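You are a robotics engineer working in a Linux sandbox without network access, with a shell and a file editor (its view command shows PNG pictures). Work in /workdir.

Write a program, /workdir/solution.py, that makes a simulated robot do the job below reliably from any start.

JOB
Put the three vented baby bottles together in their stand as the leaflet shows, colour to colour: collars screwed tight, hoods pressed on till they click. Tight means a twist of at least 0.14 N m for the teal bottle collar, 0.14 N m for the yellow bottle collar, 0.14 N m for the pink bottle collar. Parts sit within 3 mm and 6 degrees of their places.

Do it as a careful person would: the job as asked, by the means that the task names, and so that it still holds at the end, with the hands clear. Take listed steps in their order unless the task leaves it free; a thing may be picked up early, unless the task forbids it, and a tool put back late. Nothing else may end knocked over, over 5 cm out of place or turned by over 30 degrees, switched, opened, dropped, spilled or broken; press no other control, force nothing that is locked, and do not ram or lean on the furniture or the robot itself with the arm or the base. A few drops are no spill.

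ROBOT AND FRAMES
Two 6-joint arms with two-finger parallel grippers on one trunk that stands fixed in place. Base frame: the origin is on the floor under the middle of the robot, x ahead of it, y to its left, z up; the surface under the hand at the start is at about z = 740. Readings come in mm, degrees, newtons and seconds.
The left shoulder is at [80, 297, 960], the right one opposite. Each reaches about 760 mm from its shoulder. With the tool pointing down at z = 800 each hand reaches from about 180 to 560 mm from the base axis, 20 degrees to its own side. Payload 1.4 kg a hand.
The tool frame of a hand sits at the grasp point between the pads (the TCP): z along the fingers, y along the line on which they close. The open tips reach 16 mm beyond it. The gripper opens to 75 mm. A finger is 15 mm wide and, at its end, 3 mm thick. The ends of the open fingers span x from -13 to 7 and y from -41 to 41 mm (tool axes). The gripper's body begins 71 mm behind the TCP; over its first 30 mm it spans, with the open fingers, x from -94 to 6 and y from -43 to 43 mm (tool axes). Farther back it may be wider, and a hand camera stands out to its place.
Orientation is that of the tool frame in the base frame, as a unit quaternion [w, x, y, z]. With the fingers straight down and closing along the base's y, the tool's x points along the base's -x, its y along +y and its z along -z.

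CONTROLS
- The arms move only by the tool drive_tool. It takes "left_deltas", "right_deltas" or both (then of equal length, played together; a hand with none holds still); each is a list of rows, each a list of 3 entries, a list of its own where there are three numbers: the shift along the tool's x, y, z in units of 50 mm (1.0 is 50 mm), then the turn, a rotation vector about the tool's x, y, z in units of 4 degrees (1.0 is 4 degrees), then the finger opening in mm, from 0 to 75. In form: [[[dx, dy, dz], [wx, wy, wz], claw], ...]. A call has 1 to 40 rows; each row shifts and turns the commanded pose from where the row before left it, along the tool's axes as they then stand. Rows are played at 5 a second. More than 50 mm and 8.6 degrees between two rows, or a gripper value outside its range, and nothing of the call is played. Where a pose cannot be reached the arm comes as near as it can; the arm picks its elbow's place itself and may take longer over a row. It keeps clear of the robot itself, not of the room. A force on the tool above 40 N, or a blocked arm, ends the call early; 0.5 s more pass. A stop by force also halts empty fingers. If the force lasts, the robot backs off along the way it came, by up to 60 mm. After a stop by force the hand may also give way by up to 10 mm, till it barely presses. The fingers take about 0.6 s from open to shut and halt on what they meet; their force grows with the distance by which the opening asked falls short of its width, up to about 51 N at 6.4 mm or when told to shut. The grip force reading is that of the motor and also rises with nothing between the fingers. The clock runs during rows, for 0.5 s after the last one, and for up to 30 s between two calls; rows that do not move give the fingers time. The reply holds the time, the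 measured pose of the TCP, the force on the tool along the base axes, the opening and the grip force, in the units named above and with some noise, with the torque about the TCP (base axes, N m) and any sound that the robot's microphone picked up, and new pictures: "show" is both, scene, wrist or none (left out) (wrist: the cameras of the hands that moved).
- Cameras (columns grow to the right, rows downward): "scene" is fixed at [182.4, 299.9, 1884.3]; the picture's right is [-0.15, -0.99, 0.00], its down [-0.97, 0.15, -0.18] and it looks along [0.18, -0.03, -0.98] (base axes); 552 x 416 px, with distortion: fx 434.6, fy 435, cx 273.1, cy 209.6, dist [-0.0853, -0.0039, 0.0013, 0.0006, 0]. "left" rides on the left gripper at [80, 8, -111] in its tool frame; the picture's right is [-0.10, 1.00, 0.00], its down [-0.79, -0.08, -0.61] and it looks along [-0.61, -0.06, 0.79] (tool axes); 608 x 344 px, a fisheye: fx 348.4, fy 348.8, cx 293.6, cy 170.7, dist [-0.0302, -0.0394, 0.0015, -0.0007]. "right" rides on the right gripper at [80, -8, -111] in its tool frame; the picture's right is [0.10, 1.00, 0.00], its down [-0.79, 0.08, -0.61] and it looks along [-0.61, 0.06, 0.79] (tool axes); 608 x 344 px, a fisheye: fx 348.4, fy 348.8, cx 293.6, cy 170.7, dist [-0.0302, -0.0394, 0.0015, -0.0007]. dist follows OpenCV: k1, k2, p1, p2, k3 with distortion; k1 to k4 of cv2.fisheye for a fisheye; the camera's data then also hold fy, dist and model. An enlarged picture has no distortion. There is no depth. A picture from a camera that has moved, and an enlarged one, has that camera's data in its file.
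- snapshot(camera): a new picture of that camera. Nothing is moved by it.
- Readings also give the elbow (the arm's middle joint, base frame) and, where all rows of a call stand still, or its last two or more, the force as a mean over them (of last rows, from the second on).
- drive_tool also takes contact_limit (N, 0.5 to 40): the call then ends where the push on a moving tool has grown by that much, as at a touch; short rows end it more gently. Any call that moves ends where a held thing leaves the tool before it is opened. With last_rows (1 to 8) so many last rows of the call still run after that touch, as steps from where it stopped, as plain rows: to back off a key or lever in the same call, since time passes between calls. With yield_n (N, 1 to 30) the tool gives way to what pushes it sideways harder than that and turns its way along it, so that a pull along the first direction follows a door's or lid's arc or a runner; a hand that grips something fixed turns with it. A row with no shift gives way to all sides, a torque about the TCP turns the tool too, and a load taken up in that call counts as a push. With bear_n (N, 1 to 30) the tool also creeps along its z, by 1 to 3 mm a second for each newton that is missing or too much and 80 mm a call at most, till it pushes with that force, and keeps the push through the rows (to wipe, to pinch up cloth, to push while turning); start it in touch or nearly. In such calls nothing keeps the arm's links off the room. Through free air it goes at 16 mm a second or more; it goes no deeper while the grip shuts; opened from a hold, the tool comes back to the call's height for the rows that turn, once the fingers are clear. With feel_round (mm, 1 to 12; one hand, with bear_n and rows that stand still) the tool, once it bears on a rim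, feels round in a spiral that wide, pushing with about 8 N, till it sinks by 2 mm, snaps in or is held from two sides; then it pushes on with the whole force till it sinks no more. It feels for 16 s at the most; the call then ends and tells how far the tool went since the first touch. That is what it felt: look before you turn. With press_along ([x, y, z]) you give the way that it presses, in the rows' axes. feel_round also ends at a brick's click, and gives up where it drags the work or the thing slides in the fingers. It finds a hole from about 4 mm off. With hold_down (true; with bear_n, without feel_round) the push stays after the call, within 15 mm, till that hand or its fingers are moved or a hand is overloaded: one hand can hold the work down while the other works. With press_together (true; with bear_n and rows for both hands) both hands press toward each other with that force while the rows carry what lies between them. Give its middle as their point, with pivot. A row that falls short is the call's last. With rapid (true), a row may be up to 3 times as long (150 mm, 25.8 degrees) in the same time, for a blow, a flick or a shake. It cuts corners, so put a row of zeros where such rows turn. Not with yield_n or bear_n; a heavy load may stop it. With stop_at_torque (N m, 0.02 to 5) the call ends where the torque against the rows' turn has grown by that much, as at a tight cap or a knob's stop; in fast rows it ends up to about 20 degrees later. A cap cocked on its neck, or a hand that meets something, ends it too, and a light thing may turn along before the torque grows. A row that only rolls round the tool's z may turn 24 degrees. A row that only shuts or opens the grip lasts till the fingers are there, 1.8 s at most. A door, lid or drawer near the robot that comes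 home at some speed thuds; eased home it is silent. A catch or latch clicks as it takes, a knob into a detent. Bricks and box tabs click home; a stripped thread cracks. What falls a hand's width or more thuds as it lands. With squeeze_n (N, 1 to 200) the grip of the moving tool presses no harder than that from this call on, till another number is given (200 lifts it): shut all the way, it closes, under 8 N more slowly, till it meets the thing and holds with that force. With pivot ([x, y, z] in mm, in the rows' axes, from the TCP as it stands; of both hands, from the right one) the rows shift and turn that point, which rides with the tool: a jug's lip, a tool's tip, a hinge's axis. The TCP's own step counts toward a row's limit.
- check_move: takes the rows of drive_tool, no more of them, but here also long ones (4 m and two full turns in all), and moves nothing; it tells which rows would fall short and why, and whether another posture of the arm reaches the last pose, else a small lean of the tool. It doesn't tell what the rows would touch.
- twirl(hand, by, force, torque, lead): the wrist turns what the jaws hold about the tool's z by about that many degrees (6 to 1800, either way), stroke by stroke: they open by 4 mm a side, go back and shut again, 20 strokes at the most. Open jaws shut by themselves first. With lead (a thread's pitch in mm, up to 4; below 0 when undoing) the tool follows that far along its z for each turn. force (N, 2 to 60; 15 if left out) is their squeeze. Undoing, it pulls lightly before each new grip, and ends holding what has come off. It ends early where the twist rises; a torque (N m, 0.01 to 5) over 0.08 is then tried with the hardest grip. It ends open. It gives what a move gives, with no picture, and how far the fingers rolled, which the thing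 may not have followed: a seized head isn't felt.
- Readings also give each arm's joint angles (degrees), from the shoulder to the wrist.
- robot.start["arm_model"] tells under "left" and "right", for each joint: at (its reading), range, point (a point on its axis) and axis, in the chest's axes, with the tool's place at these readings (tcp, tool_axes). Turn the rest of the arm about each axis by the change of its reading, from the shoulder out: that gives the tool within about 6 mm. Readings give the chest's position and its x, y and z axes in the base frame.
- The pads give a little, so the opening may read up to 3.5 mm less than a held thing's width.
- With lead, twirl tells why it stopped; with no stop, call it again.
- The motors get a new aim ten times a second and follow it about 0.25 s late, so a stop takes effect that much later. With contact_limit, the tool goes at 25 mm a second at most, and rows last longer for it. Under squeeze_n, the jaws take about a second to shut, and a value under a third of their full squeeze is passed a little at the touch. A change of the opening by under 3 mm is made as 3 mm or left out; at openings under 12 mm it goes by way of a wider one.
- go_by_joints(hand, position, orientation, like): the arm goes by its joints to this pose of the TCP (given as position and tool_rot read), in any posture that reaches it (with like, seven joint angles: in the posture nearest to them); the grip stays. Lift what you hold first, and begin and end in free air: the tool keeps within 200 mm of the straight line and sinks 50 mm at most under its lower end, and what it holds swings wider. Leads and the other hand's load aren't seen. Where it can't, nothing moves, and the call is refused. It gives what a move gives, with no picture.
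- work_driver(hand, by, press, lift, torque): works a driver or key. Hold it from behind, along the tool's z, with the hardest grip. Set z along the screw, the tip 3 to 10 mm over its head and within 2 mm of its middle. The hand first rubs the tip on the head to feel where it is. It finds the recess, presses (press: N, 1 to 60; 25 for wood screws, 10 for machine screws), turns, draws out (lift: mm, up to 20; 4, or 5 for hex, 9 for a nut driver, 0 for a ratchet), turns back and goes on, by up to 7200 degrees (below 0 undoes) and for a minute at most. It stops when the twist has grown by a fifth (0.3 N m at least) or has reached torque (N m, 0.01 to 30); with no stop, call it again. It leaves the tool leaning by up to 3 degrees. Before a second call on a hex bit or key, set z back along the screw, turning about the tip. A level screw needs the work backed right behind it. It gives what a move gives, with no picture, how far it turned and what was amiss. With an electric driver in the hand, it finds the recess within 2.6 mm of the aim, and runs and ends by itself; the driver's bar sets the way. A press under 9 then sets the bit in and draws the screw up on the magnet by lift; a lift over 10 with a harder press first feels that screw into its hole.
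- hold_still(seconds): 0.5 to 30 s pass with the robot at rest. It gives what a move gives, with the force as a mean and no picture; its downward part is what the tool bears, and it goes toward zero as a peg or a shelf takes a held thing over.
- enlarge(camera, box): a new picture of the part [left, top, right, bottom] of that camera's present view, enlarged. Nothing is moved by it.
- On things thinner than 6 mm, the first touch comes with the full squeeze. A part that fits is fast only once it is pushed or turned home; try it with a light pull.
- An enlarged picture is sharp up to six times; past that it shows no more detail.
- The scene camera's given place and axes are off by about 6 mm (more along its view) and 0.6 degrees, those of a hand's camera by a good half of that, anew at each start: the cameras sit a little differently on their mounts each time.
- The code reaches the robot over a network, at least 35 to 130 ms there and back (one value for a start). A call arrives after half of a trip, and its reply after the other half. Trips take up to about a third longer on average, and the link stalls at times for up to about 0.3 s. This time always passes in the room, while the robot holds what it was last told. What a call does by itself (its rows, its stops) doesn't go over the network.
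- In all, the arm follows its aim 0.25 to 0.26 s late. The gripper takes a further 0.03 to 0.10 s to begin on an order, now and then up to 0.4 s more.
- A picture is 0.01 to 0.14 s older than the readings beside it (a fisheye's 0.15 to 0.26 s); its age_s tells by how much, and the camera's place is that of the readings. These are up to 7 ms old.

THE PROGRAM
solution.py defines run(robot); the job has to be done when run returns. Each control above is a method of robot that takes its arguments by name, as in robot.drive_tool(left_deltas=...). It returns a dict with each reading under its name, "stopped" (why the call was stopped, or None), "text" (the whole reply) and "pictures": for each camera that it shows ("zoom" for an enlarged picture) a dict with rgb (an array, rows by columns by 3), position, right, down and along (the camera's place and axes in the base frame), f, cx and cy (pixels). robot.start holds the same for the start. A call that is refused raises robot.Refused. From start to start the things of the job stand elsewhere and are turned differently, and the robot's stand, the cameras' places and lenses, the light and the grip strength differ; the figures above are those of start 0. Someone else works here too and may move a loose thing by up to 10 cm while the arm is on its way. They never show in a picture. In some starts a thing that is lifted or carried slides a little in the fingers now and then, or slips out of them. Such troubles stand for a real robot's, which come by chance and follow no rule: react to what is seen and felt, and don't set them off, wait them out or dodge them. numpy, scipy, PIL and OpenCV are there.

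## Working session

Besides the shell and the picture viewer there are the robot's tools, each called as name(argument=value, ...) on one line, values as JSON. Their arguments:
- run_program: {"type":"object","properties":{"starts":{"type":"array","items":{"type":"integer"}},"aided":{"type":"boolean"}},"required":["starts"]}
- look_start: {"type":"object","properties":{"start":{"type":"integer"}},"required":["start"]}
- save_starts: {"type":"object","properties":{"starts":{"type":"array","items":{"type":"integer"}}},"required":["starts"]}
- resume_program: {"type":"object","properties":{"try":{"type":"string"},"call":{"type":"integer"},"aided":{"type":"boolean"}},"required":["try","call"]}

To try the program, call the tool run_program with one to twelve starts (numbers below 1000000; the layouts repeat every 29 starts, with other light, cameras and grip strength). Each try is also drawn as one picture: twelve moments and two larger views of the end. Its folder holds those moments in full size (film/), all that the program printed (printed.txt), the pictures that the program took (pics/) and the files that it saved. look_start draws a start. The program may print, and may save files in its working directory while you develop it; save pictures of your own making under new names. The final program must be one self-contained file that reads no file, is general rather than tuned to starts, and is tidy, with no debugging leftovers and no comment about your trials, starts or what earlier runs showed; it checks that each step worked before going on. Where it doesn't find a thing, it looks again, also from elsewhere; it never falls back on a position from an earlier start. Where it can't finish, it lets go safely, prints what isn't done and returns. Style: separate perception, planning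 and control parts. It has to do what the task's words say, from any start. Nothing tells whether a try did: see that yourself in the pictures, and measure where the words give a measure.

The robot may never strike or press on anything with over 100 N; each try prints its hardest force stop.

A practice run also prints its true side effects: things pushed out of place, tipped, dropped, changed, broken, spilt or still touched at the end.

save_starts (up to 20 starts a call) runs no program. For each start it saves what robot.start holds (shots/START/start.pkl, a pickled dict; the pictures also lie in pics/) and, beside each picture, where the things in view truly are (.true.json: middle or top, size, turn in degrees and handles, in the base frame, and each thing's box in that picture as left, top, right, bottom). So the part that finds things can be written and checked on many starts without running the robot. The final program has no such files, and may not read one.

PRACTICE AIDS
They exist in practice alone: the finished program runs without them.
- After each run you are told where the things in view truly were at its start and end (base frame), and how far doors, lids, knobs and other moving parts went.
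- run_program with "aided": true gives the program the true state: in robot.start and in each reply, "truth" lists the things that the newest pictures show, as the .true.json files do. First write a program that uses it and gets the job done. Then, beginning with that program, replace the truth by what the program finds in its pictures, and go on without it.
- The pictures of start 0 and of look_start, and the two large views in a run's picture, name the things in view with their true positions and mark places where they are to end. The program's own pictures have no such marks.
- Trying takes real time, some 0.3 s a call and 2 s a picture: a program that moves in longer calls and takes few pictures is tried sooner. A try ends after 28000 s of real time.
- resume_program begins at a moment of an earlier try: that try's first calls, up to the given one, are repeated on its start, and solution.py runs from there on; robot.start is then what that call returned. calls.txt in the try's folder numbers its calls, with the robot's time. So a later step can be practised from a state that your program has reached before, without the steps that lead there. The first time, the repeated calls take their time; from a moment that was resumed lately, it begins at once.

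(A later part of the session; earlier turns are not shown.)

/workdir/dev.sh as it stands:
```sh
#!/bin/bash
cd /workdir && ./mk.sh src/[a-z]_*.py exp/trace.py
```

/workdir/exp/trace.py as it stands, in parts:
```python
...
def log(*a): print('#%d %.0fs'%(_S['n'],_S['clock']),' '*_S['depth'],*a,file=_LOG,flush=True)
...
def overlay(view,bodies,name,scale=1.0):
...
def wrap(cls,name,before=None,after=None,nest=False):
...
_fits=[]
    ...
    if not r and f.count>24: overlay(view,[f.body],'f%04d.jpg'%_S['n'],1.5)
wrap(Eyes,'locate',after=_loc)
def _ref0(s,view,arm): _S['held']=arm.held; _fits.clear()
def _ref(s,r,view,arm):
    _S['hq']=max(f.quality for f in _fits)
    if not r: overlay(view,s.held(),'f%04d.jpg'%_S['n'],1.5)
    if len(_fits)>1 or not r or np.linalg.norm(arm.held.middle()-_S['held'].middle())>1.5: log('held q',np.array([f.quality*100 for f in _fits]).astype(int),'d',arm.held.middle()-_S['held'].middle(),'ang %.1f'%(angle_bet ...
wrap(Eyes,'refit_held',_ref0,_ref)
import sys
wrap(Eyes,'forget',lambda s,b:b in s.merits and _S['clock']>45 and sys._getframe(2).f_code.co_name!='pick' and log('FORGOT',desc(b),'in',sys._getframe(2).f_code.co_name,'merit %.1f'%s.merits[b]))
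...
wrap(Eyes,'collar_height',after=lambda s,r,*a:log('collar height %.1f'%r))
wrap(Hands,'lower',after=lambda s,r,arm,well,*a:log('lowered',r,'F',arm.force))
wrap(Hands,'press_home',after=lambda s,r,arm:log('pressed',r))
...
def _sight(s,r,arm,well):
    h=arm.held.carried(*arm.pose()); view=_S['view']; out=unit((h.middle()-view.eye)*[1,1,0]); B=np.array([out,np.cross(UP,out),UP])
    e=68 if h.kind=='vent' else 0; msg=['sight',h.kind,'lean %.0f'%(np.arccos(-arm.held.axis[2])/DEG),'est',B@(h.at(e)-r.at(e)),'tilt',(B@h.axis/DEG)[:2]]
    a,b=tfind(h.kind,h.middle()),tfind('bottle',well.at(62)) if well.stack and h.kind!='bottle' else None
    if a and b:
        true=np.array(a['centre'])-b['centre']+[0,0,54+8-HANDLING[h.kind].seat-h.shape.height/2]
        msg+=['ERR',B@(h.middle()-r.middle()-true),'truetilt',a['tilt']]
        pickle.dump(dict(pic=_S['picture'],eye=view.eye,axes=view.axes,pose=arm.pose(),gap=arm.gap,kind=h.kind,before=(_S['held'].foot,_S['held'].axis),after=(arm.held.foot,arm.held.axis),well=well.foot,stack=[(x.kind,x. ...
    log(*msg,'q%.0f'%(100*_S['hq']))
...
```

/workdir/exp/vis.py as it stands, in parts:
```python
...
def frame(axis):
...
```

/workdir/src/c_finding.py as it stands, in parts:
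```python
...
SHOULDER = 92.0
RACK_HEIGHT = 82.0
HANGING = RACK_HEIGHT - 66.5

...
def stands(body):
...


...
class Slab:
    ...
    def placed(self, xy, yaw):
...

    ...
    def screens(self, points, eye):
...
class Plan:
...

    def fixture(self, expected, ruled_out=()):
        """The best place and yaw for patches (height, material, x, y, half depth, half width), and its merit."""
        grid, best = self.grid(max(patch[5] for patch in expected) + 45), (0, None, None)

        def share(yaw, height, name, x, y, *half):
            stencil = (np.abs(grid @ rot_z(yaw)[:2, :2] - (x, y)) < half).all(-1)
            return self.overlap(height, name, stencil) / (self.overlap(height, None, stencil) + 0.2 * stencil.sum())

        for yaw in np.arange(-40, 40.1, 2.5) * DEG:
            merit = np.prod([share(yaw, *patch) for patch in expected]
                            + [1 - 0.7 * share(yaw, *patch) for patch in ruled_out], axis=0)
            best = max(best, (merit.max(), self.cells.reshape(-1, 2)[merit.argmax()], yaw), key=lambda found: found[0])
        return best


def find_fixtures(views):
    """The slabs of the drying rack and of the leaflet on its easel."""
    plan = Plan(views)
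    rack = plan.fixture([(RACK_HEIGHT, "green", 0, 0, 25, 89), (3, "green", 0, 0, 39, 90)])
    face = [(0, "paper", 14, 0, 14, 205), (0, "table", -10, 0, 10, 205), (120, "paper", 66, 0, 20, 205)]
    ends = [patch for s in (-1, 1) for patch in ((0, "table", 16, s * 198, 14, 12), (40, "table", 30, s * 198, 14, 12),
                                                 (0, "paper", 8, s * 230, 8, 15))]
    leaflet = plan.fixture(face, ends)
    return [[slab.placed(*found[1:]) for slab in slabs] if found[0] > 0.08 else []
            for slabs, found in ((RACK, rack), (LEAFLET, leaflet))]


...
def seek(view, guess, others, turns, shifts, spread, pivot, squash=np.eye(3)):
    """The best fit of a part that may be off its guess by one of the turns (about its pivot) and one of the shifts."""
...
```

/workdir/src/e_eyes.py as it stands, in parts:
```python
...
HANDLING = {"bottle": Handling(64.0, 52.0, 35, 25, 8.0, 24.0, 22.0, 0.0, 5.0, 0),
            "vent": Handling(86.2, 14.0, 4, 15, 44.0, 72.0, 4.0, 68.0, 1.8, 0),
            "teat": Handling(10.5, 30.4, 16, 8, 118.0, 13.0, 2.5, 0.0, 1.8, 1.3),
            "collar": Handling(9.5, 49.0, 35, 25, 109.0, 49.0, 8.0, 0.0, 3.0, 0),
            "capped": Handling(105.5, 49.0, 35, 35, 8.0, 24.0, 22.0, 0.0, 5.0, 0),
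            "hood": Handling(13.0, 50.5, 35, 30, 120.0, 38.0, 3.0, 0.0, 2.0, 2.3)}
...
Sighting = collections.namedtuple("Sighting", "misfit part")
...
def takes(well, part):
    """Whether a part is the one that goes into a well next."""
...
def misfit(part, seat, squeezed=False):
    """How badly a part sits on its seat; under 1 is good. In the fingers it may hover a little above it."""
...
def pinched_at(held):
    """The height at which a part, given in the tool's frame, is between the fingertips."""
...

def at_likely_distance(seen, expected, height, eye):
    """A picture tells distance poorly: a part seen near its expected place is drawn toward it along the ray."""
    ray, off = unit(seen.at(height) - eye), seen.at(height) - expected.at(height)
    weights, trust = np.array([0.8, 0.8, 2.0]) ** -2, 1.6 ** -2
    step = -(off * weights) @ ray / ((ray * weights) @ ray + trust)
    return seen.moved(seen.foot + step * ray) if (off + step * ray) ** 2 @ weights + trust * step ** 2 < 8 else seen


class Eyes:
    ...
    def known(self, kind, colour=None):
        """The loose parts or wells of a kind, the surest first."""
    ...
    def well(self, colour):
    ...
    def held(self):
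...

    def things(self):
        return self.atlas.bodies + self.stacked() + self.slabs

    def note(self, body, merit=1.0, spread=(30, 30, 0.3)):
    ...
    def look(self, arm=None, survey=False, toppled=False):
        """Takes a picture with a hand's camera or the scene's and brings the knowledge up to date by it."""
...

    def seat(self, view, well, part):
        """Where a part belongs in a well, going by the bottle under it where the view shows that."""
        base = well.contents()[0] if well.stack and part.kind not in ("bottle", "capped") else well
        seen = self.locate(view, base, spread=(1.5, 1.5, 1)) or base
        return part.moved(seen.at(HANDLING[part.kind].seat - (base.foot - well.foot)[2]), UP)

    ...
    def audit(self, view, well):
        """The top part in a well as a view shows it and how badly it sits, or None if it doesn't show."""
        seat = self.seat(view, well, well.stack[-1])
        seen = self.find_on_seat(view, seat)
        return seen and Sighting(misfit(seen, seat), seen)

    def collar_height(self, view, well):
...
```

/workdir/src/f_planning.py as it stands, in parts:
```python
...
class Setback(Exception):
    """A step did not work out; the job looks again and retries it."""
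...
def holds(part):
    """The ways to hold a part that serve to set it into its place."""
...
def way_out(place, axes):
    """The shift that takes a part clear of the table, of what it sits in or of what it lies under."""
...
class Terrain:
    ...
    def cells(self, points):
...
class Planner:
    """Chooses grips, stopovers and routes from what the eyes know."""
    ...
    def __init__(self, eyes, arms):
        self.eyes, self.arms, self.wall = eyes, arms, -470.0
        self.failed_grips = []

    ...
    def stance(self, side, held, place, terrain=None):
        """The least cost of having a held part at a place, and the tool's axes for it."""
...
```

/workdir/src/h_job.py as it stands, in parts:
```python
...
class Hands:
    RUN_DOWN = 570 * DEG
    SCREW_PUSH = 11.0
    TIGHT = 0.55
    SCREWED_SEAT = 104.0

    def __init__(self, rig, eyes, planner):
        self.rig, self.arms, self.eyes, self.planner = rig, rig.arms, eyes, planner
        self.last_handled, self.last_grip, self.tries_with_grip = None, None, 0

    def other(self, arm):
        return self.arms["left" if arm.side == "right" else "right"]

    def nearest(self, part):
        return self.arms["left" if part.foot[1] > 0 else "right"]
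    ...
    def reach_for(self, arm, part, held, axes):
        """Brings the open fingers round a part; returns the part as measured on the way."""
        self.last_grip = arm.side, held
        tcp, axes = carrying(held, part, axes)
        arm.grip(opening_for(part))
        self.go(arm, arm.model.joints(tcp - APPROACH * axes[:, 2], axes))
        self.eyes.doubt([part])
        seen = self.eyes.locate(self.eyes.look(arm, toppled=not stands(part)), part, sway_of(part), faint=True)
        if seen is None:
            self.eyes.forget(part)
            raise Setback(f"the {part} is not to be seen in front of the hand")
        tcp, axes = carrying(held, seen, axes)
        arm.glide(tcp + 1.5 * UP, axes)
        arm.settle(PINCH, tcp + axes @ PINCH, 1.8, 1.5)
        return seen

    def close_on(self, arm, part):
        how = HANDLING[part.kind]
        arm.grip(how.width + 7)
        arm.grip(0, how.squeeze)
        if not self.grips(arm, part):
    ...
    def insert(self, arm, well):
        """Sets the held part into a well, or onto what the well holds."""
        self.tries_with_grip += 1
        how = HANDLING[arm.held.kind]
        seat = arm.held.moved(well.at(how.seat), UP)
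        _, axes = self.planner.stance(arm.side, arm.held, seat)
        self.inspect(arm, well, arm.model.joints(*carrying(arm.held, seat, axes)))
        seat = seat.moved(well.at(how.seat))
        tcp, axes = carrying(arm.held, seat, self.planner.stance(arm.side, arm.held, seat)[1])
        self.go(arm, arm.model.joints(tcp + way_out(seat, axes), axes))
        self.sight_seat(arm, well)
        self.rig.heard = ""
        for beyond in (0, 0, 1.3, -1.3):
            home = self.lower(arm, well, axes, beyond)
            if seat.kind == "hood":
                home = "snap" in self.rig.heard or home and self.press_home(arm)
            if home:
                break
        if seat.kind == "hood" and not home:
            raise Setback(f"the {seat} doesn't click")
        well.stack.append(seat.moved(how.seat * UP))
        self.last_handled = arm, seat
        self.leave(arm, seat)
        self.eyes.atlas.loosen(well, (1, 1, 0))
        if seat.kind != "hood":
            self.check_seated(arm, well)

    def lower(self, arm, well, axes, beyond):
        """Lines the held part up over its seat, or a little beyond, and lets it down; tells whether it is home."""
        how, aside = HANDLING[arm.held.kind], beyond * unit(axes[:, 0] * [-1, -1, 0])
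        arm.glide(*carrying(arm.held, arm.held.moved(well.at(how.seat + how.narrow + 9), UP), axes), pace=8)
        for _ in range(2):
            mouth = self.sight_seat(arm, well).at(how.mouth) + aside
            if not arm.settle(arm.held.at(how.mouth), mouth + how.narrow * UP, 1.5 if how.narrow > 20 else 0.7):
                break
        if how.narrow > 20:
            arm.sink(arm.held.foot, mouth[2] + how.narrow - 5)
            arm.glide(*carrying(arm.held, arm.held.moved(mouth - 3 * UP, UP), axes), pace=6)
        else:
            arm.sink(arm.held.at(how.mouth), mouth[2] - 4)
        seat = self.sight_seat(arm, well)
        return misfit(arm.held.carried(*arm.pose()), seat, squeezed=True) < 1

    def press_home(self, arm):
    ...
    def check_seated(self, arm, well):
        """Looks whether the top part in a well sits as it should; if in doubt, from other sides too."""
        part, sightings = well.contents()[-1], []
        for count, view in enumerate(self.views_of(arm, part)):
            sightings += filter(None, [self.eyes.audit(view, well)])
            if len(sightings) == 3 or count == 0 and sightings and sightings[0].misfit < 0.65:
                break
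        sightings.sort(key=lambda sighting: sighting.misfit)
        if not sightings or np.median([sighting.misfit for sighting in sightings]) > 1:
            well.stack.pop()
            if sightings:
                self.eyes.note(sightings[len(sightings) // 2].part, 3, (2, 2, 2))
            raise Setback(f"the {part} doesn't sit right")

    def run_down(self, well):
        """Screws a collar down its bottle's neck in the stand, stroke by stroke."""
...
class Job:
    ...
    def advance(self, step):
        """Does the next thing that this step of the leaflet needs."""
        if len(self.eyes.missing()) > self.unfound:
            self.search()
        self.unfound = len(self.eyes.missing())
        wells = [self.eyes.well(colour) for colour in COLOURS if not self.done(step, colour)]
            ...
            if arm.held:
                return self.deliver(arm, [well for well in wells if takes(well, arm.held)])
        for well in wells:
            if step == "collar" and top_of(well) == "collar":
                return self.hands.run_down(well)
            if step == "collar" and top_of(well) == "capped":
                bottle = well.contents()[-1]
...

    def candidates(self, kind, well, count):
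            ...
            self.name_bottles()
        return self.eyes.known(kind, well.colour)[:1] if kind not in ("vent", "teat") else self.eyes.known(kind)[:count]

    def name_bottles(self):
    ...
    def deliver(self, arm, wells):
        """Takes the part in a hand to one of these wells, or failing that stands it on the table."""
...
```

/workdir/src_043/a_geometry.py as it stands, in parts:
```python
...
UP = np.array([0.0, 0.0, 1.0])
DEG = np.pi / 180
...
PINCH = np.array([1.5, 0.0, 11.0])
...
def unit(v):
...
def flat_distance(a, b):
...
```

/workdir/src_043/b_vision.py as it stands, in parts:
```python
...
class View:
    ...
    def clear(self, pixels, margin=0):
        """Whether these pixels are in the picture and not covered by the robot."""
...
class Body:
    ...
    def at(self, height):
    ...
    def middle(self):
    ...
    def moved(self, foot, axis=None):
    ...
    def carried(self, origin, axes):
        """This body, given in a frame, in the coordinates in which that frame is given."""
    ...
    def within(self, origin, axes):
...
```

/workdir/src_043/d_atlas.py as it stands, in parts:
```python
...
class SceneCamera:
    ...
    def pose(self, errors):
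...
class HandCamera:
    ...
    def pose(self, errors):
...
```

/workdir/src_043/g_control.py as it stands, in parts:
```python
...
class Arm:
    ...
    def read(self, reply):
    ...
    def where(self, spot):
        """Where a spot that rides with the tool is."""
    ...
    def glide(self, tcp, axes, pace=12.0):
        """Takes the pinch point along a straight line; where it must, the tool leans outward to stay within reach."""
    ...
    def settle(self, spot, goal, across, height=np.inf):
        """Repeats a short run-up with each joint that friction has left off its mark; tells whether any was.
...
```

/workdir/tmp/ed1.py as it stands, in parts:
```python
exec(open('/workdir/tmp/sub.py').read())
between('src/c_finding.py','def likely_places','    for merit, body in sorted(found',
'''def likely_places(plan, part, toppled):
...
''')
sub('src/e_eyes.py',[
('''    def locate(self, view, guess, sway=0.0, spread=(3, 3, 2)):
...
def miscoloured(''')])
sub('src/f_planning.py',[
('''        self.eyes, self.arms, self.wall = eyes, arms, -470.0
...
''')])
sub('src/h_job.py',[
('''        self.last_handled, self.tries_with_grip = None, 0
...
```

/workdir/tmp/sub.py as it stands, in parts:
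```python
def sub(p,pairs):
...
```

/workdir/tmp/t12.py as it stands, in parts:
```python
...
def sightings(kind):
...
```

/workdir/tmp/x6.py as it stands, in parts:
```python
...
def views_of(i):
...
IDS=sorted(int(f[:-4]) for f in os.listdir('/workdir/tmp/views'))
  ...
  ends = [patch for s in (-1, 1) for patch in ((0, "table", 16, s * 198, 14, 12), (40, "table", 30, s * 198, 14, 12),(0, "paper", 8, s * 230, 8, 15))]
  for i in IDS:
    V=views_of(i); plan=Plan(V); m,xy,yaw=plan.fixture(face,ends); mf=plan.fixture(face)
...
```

View /workdir/tmp/m.jpg

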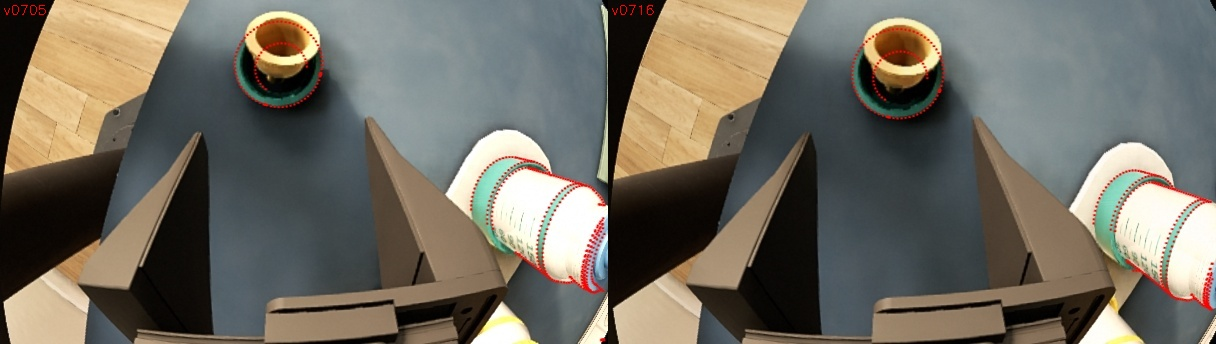

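```bash
cd /workdir && rm -rf src_044 && cp -r src src_044 && cat > tmp/ed2.py <<'EOF'
exec(open('/workdir/tmp/sub.py').read())
sub('src/c_finding.py',[
('''RACK_HEIGHT = 82.0
''','''WALL = -470.0
RACK_HEIGHT = 82.0
'''),
('''        grid, best = self.grid(max(patch[5] for patch in expected) + 45), (0, None, None)
''','''        half_width = max(patch[5] for patch in expected)
        grid, room, best = self.grid(half_width + 45), self.cells[..., 1] > WALL + half_width, (0, None, None)
'''),
('''            merit = np.prod([share(yaw, *patch) for patch in expected]
''','''            merit = np.prod([room] + [share(yaw, *patch) for patch in expected]
''')])
sub('src/f_planning.py',[('eyes, arms, -470.0','eyes, arms, WALL')])
sub('src/e_eyes.py',[
('''    def things(self):
''','''    def lying_on(self, well):
        """Loose parts that have come to rest askew in a well or on what it holds."""
        return [body for body in self.atlas.bodies
                if body.kind != "well" and self.merits[body] > 1 and flat_distance(body.middle(), well.foot) < 22]

    def things(self):
'''),
('''    def seat(self, view, well, part):
''','''    def relocate(self, view, part, height):
        """A part between the open fingers, moved to where the view shows its point at this height."""
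        shifts = np.array(list(itertools.product(np.arange(-6, 6.1, 2), repeat=3)))
        fit = seek(view, part, self.screens(part), [np.zeros(3)], shifts, (3, 3, 3), height)
        if fit.quality < 0.55 or fit.count < 25:
            return part
        step = nearer_to(fit.body, part, height, view.eye, 0.5, 1.5).at(height) - part.at(height)
        return part.moved(part.foot + step)

    def seat(self, view, well, part):
'''),
('''        return seen and Sighting(misfit(seen, seat), seen)
''','''        if seen is None:
            return None
        seen = nearer_to(seen, seat, HANDLING[seat.kind].mouth, view.eye, 1, 2.8)
        return Sighting(misfit(seen, seat), seen)
'''),
('''def at_likely_distance(seen, expected, height, eye):
    """A picture tells distance poorly: a part seen near its expected place is drawn toward it along the ray."""
''','''def nearer_to(seen, expected, height, eye, share, most):
    """A picture tells distance poorly: a part moved along its ray by a share of the way to its expected distance."""
    ray = unit(seen.at(height) - eye)
    return seen.moved(seen.foot + ray * np.clip(share * (expected.at(height) - seen.at(height)) @ ray, -most, most))


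def at_likely_distance(seen, expected, height, eye):
    """A held part, moved along its ray to agree with how it was taken, give or take a slide downward."""
''')])
sub('src/h_job.py',[
('''        arm.settle(PINCH, tcp + axes @ PINCH, 1.8, 1.5)
        return seen
''','''        arm.settle(PINCH, tcp + axes @ PINCH, 1.8, 1.5)
        in_tool = seen.within(*arm.pose())
        view = self.eyes.look(arm, toppled=not stands(part))
        seen = self.eyes.relocate(view, in_tool.carried(*arm.pose()), pinched_at(held))
        arm.settle(PINCH, seen.at(pinched_at(held)), 3.0, 2.8)
        return seen
'''),
('''            home = self.lower(arm, well, axes, beyond)
''','''            home, short = self.lower(arm, well, axes, beyond)
'''),
('(0, 0, 1.3, -1.3)','(0, -0.5, -1.5, 1.3)'),
('''            if home:
                break
        if seat.kind == "hood" and not home:
            raise Setback(f"the {seat} doesn't click")
''','''            if home or short > how.narrow + 6:
                break
        if not home and (seat.kind == "hood" or short > 5.5):
            self.withdraw(arm, well, seat)
            raise Setback(f"the {seat} doesn't go home")
'''),
('''    def lower(self, arm, well, axes, beyond):
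        """Lines the held part up over its seat, or a little beyond, and lets it down; tells whether it is home."""
''','''    def withdraw(self, arm, well, seat):
        """Lifts a part that has jammed, to be gripped anew, and makes sure of what was under it."""
        self.tries_with_grip = self.TRIES_WITH_GRIP
        tcp, axes = arm.pose()
        arm.glide(tcp + way_out(seat, axes), axes, pace=6)
        if well.stack:
            self.check_seated(arm, well)

    def lower(self, arm, well, axes, beyond):
        """Lines the held part up over its seat, or a little beyond, and lets it down.

        Tells whether it is home, and by how much it has stopped short.
        """
'''),
('''        return misfit(arm.held.carried(*arm.pose()), seat, squeezed=True) < 1
''','''        part = arm.held.carried(*arm.pose())
        return misfit(part, seat, squeezed=True) < 1, (part.at(how.mouth) - seat.at(how.mouth))[2]
'''),
('''    SCREWED_SEAT = 104.0
''','''    SCREWED_SEAT = 104.0
    TRIES_WITH_GRIP = 2
'''),
('''                self.eyes.note(sightings[len(sightings) // 2].part, 3, (2, 2, 2))
''','''                self.eyes.note(sightings[len(sightings) // 2].part, 3, (2, 2, 2))
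            elif well.stack:
                self.check_seated(arm, well)
'''),
('''                return self.deliver(arm, [well for well in wells if takes(well, arm.held)])
''','''                free = [well for well in wells if takes(well, arm.held) and not self.eyes.lying_on(well)]
                return self.deliver(arm, free)
'''),
('''        return self.eyes.known(kind, well.colour)[:1] if kind not in ("vent", "teat") else self.eyes.known(kind)[:count]
''','''        parts = self.eyes.known(kind)[:count] if kind in ("vent", "teat") else self.eyes.known(kind, well.colour)[:1]
        return [part for part in self.eyes.lying_on(well) if takes(well, part)] or parts
'''),
('''        for well in wells:
            seat = arm.held.moved(well.at(HANDLING[arm.held.kind].seat), UP)
            if self.hands.tries_with_grip < 2 and self.planner.stance(arm.side, arm.held, seat)[0] < Planner.AWKWARD:
''','''        for well in wells if self.hands.tries_with_grip < Hands.TRIES_WITH_GRIP else ():
            seat = arm.held.moved(well.at(HANDLING[arm.held.kind].seat), UP)
            if self.planner.stance(arm.side, arm.held, seat)[0] < Planner.AWKWARD:
''')])
sub('exp/trace.py',[
('''wrap(Eyes,'locate',after=_loc)
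''','''wrap(Eyes,'locate',after=_loc)
def _rel(s,r,view,part,h):
    f=max(_fits,key=lambda f:f.quality+.1*(f is _fits[0])); ray=unit(part.at(h)-view.eye); side=unit(np.cross(UP,ray)); B=np.array([ray,side,np.cross(ray,side)])
    _S['rel']=(part.at(h),f.body.at(h),r.at(h),f.quality,ray); arm=min(s.arms.values(),key=lambda a:np.linalg.norm(a.where(PINCH)-part.at(h)))
    log('reloc',part.kind,'q%.2f n%d'%(f.quality,f.count),'ray/side/up',B@(f.body.at(h)-part.at(h)),'elbow %.0f'%(arm.q[2]/DEG),'' if r is not part else 'UNUSED')
    if r is part: overlay(view,[f.body],'f%04d.jpg'%_S['n'],1.5)
wrap(Eyes,'relocate',lambda *a:_fits.clear(),_rel)
'''),
("seat=r.foot,a=a,b=b)","seat=r.foot,a=a,b=b,rel=_S.get('rel'),taken=(arm.taken.foot,arm.taken.axis))"),
("log('lowered',r,'F',arm.force)","log('lowered',r[0],'F',arm.force)")])
EOF
python3 tmp/ed2.py && ./dev.sh && awk 'length>120' src/*.py; sed -i 's/  for i in IDS:/  for i in [89,59,17]:/' tmp/x6.py && python3 tmp/x6.py
```

```text
built 2439
89 leaflet 0.16 [792. 513.] -22 | face only 0.29 [720. 285.] | rack 0.75 [606. 492.] 12
59 leaflet 0.34 [585. 123.] 5 | face only 0.39 [585. 120.] | rack 0.77 [462. 366.] 0
17 leaflet 0.34 [729. 192.] -5 | face only 0.48 [729. 210.] | rack 0.84 [615. 444.] -7
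```

```bash
cd /workdir && cat > tmp/ed3.py <<'EOF'
exec(open('/workdir/tmp/sub.py').read())
sub('src/c_finding.py',[
('''    def fixture(self, expected, ruled_out=()):
''','''    def fixture(self, expected, ruled_out=(), near=None):
'''),
('''self.cells[..., 1] > WALL + half_width, (0, None, None)
''','''self.cells[..., 1] > WALL + half_width, (0, None, None)
        if near is not None:
            room &= np.linalg.norm(self.cells - near, axis=-1) < 50
'''),
('''    leaflet = plan.fixture(face, ends)
    return [[slab.placed(*found[1:]) for slab in slabs] if found[0] > 0.08 else []
''','''    leaflet = plan.fixture(face, ends, near=plan.fixture(face)[1])
    return [[slab.placed(*found[1:]) for slab in slabs] if found[0] > 0.05 else []
''')])
EOF
python3 tmp/ed3.py && ./dev.sh && cat > tmp/x8.py <<'EOF'
__name__='x'; exec(open('/workdir/tmp/x6.py').read())
for i in IDS[int(sys.argv[1])::2]:
    V=views_of(i); a=find_fixtures(V[:1]); b=find_fixtures(V)
    print(i,'scene only',[x and x[0].frame[0][:2] for x in a],'all',[x and x[0].frame[0][:2] for x in b],flush=True)
EOF
sed -i 's/\[x and x\[0\].frame\[0\]\[:2\] for/[x[0].frame[0][:2].round().tolist() if x else None for/g' tmp/x8.py; (python3 tmp/x8.py 0 & python3 tmp/x8.py 1; wait) | sort -n
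```

```text
built 2441
0 scene only [[555.0, 579.0], [741.0, 321.0]] all [[549.0, 573.0], [744.0, 318.0]]
4 scene only [[498.0, 474.0], [756.0, 195.0]] all [[501.0, 480.0], [756.0, 198.0]]
5 scene only [[507.0, 426.0], [657.0, 159.0]] all [[507.0, 423.0], [654.0, 156.0]]
6 scene only [[522.0, 429.0], [725.0, 151.0]] all [[516.0, 429.0], [722.0, 151.0]]
7 scene only [[459.0, 486.0], [738.0, 198.0]] all [[456.0, 486.0], [738.0, 201.0]]
8 scene only [[549.0, 432.0], [773.0, 170.0]] all [[552.0, 429.0], [776.0, 170.0]]
9 scene only [[579.0, 411.0], [780.0, 75.0]] all [[573.0, 411.0], [777.0, 75.0]]
10 scene only [[591.0, 414.0], [785.0, 57.0]] all [[588.0, 411.0], [779.0, 57.0]]
11 scene only [[531.0, 480.0], [740.0, 225.0]] all [[525.0, 480.0], [774.0, 42.0]]
12 scene only [[594.0, 411.0], [723.0, 75.0]] all [[588.0, 411.0], [717.0, 72.0]]
13 scene only [[525.0, 399.0], [702.0, 81.0]] all [[528.0, 399.0], [705.0, 81.0]]
14 scene only [[528.0, 423.0], [738.0, 132.0]] all [[519.0, 423.0], [732.0, 135.0]]
15 scene only [[474.0, 375.0], [689.0, 78.0]] all [[471.0, 372.0], [686.0, 75.0]]
16 scene only [[489.0, 315.0], [711.0, 45.0]] all [[492.0, 309.0], [714.0, 42.0]]
17 scene only [[624.0, 441.0], [809.0, 180.0]] all [[615.0, 444.0], [801.0, 186.0]]
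18 scene only [[609.0, 474.0], [803.0, 264.0]] all [[612.0, 468.0], [801.0, 261.0]]
19 scene only [[615.0, 315.0], [833.0, 27.0]] all [[615.0, 315.0], [833.0, 27.0]]
59 scene only [[456.0, 363.0], [651.0, 129.0]] all [[462.0, 366.0], [657.0, 129.0]]
89 scene only [[606.0, 495.0], [792.0, 279.0]] all [[606.0, 492.0], [811.0, 304.0]]
119 scene only [[570.0, 468.0], [798.0, 219.0]] all [[564.0, 462.0], [795.0, 216.0]]
149 scene only [[492.0, 495.0], [747.0, 219.0]] all [[495.0, 495.0], [747.0, 219.0]]
181 scene only [[450.0, 504.0], [732.0, 213.0]] all [[447.0, 498.0], [729.0, 210.0]]
212 scene only [[573.0, 438.0], [780.0, 105.0]] all [[567.0, 432.0], [777.0, 102.0]]
```

```bash
cd /workdir && sed -i 's/\[1 - 0.7 \* share(yaw/[1 - 0.4 * share(yaw/' src/c_finding.py && ./dev.sh && (python3 tmp/x8.py 0 & python3 tmp/x8.py 1; wait) | sort -n | sed 's/\.0//g'
```

```text
built 2441
0 scene only [[555, 579], [741, 321]] all [[549, 573], [744, 318]]
4 scene only [[498, 474], [753, 198]] all [[501, 480], [753, 198]]
5 scene only [[507, 426], [657, 159]] all [[507, 423], [654, 156]]
6 scene only [[522, 429], [725, 151]] all [[516, 429], [722, 148]]
7 scene only [[459, 486], [738, 198]] all [[456, 486], [738, 198]]
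8 scene only [[549, 432], [773, 170]] all [[552, 429], [776, 170]]
9 scene only [[579, 411], [780, 75]] all [[573, 411], [777, 75]]
10 scene only [[591, 414], [785, 60]] all [[588, 411], [779, 57]]
11 scene only [[531, 480], [740, 225]] all [[525, 480], [774, 42]]
12 scene only [[594, 411], [723, 75]] all [[588, 411], [717, 72]]
13 scene only [[525, 399], [702, 81]] all [[528, 399], [705, 81]]
14 scene only [[528, 423], [735, 132]] all [[519, 423], [732, 135]]
15 scene only [[474, 375], [689, 75]] all [[471, 372], [686, 75]]
16 scene only [[489, 315], [711, 45]] all [[492, 309], [714, 39]]
17 scene only [[624, 441], [809, 180]] all [[615, 444], [800, 192]]
18 scene only [[609, 474], [803, 264]] all [[612, 468], [801, 261]]
19 scene only [[615, 315], [833, 27]] all [[615, 315], [833, 27]]
59 scene only [[456, 363], [651, 129]] all [[462, 366], [657, 129]]
89 scene only [[606, 495], [792, 279]] all [[606, 492], [792, 267]]
119 scene only [[570, 468], [798, 219]] all [[564, 462], [795, 216]]
149 scene only [[492, 495], [744, 216]] all [[495, 495], [747, 219]]
181 scene only [[450, 504], [732, 213]] all [[447, 498], [729, 210]]
212 scene only [[573, 438], [780, 105]] all [[567, 432], [777, 102]]
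```

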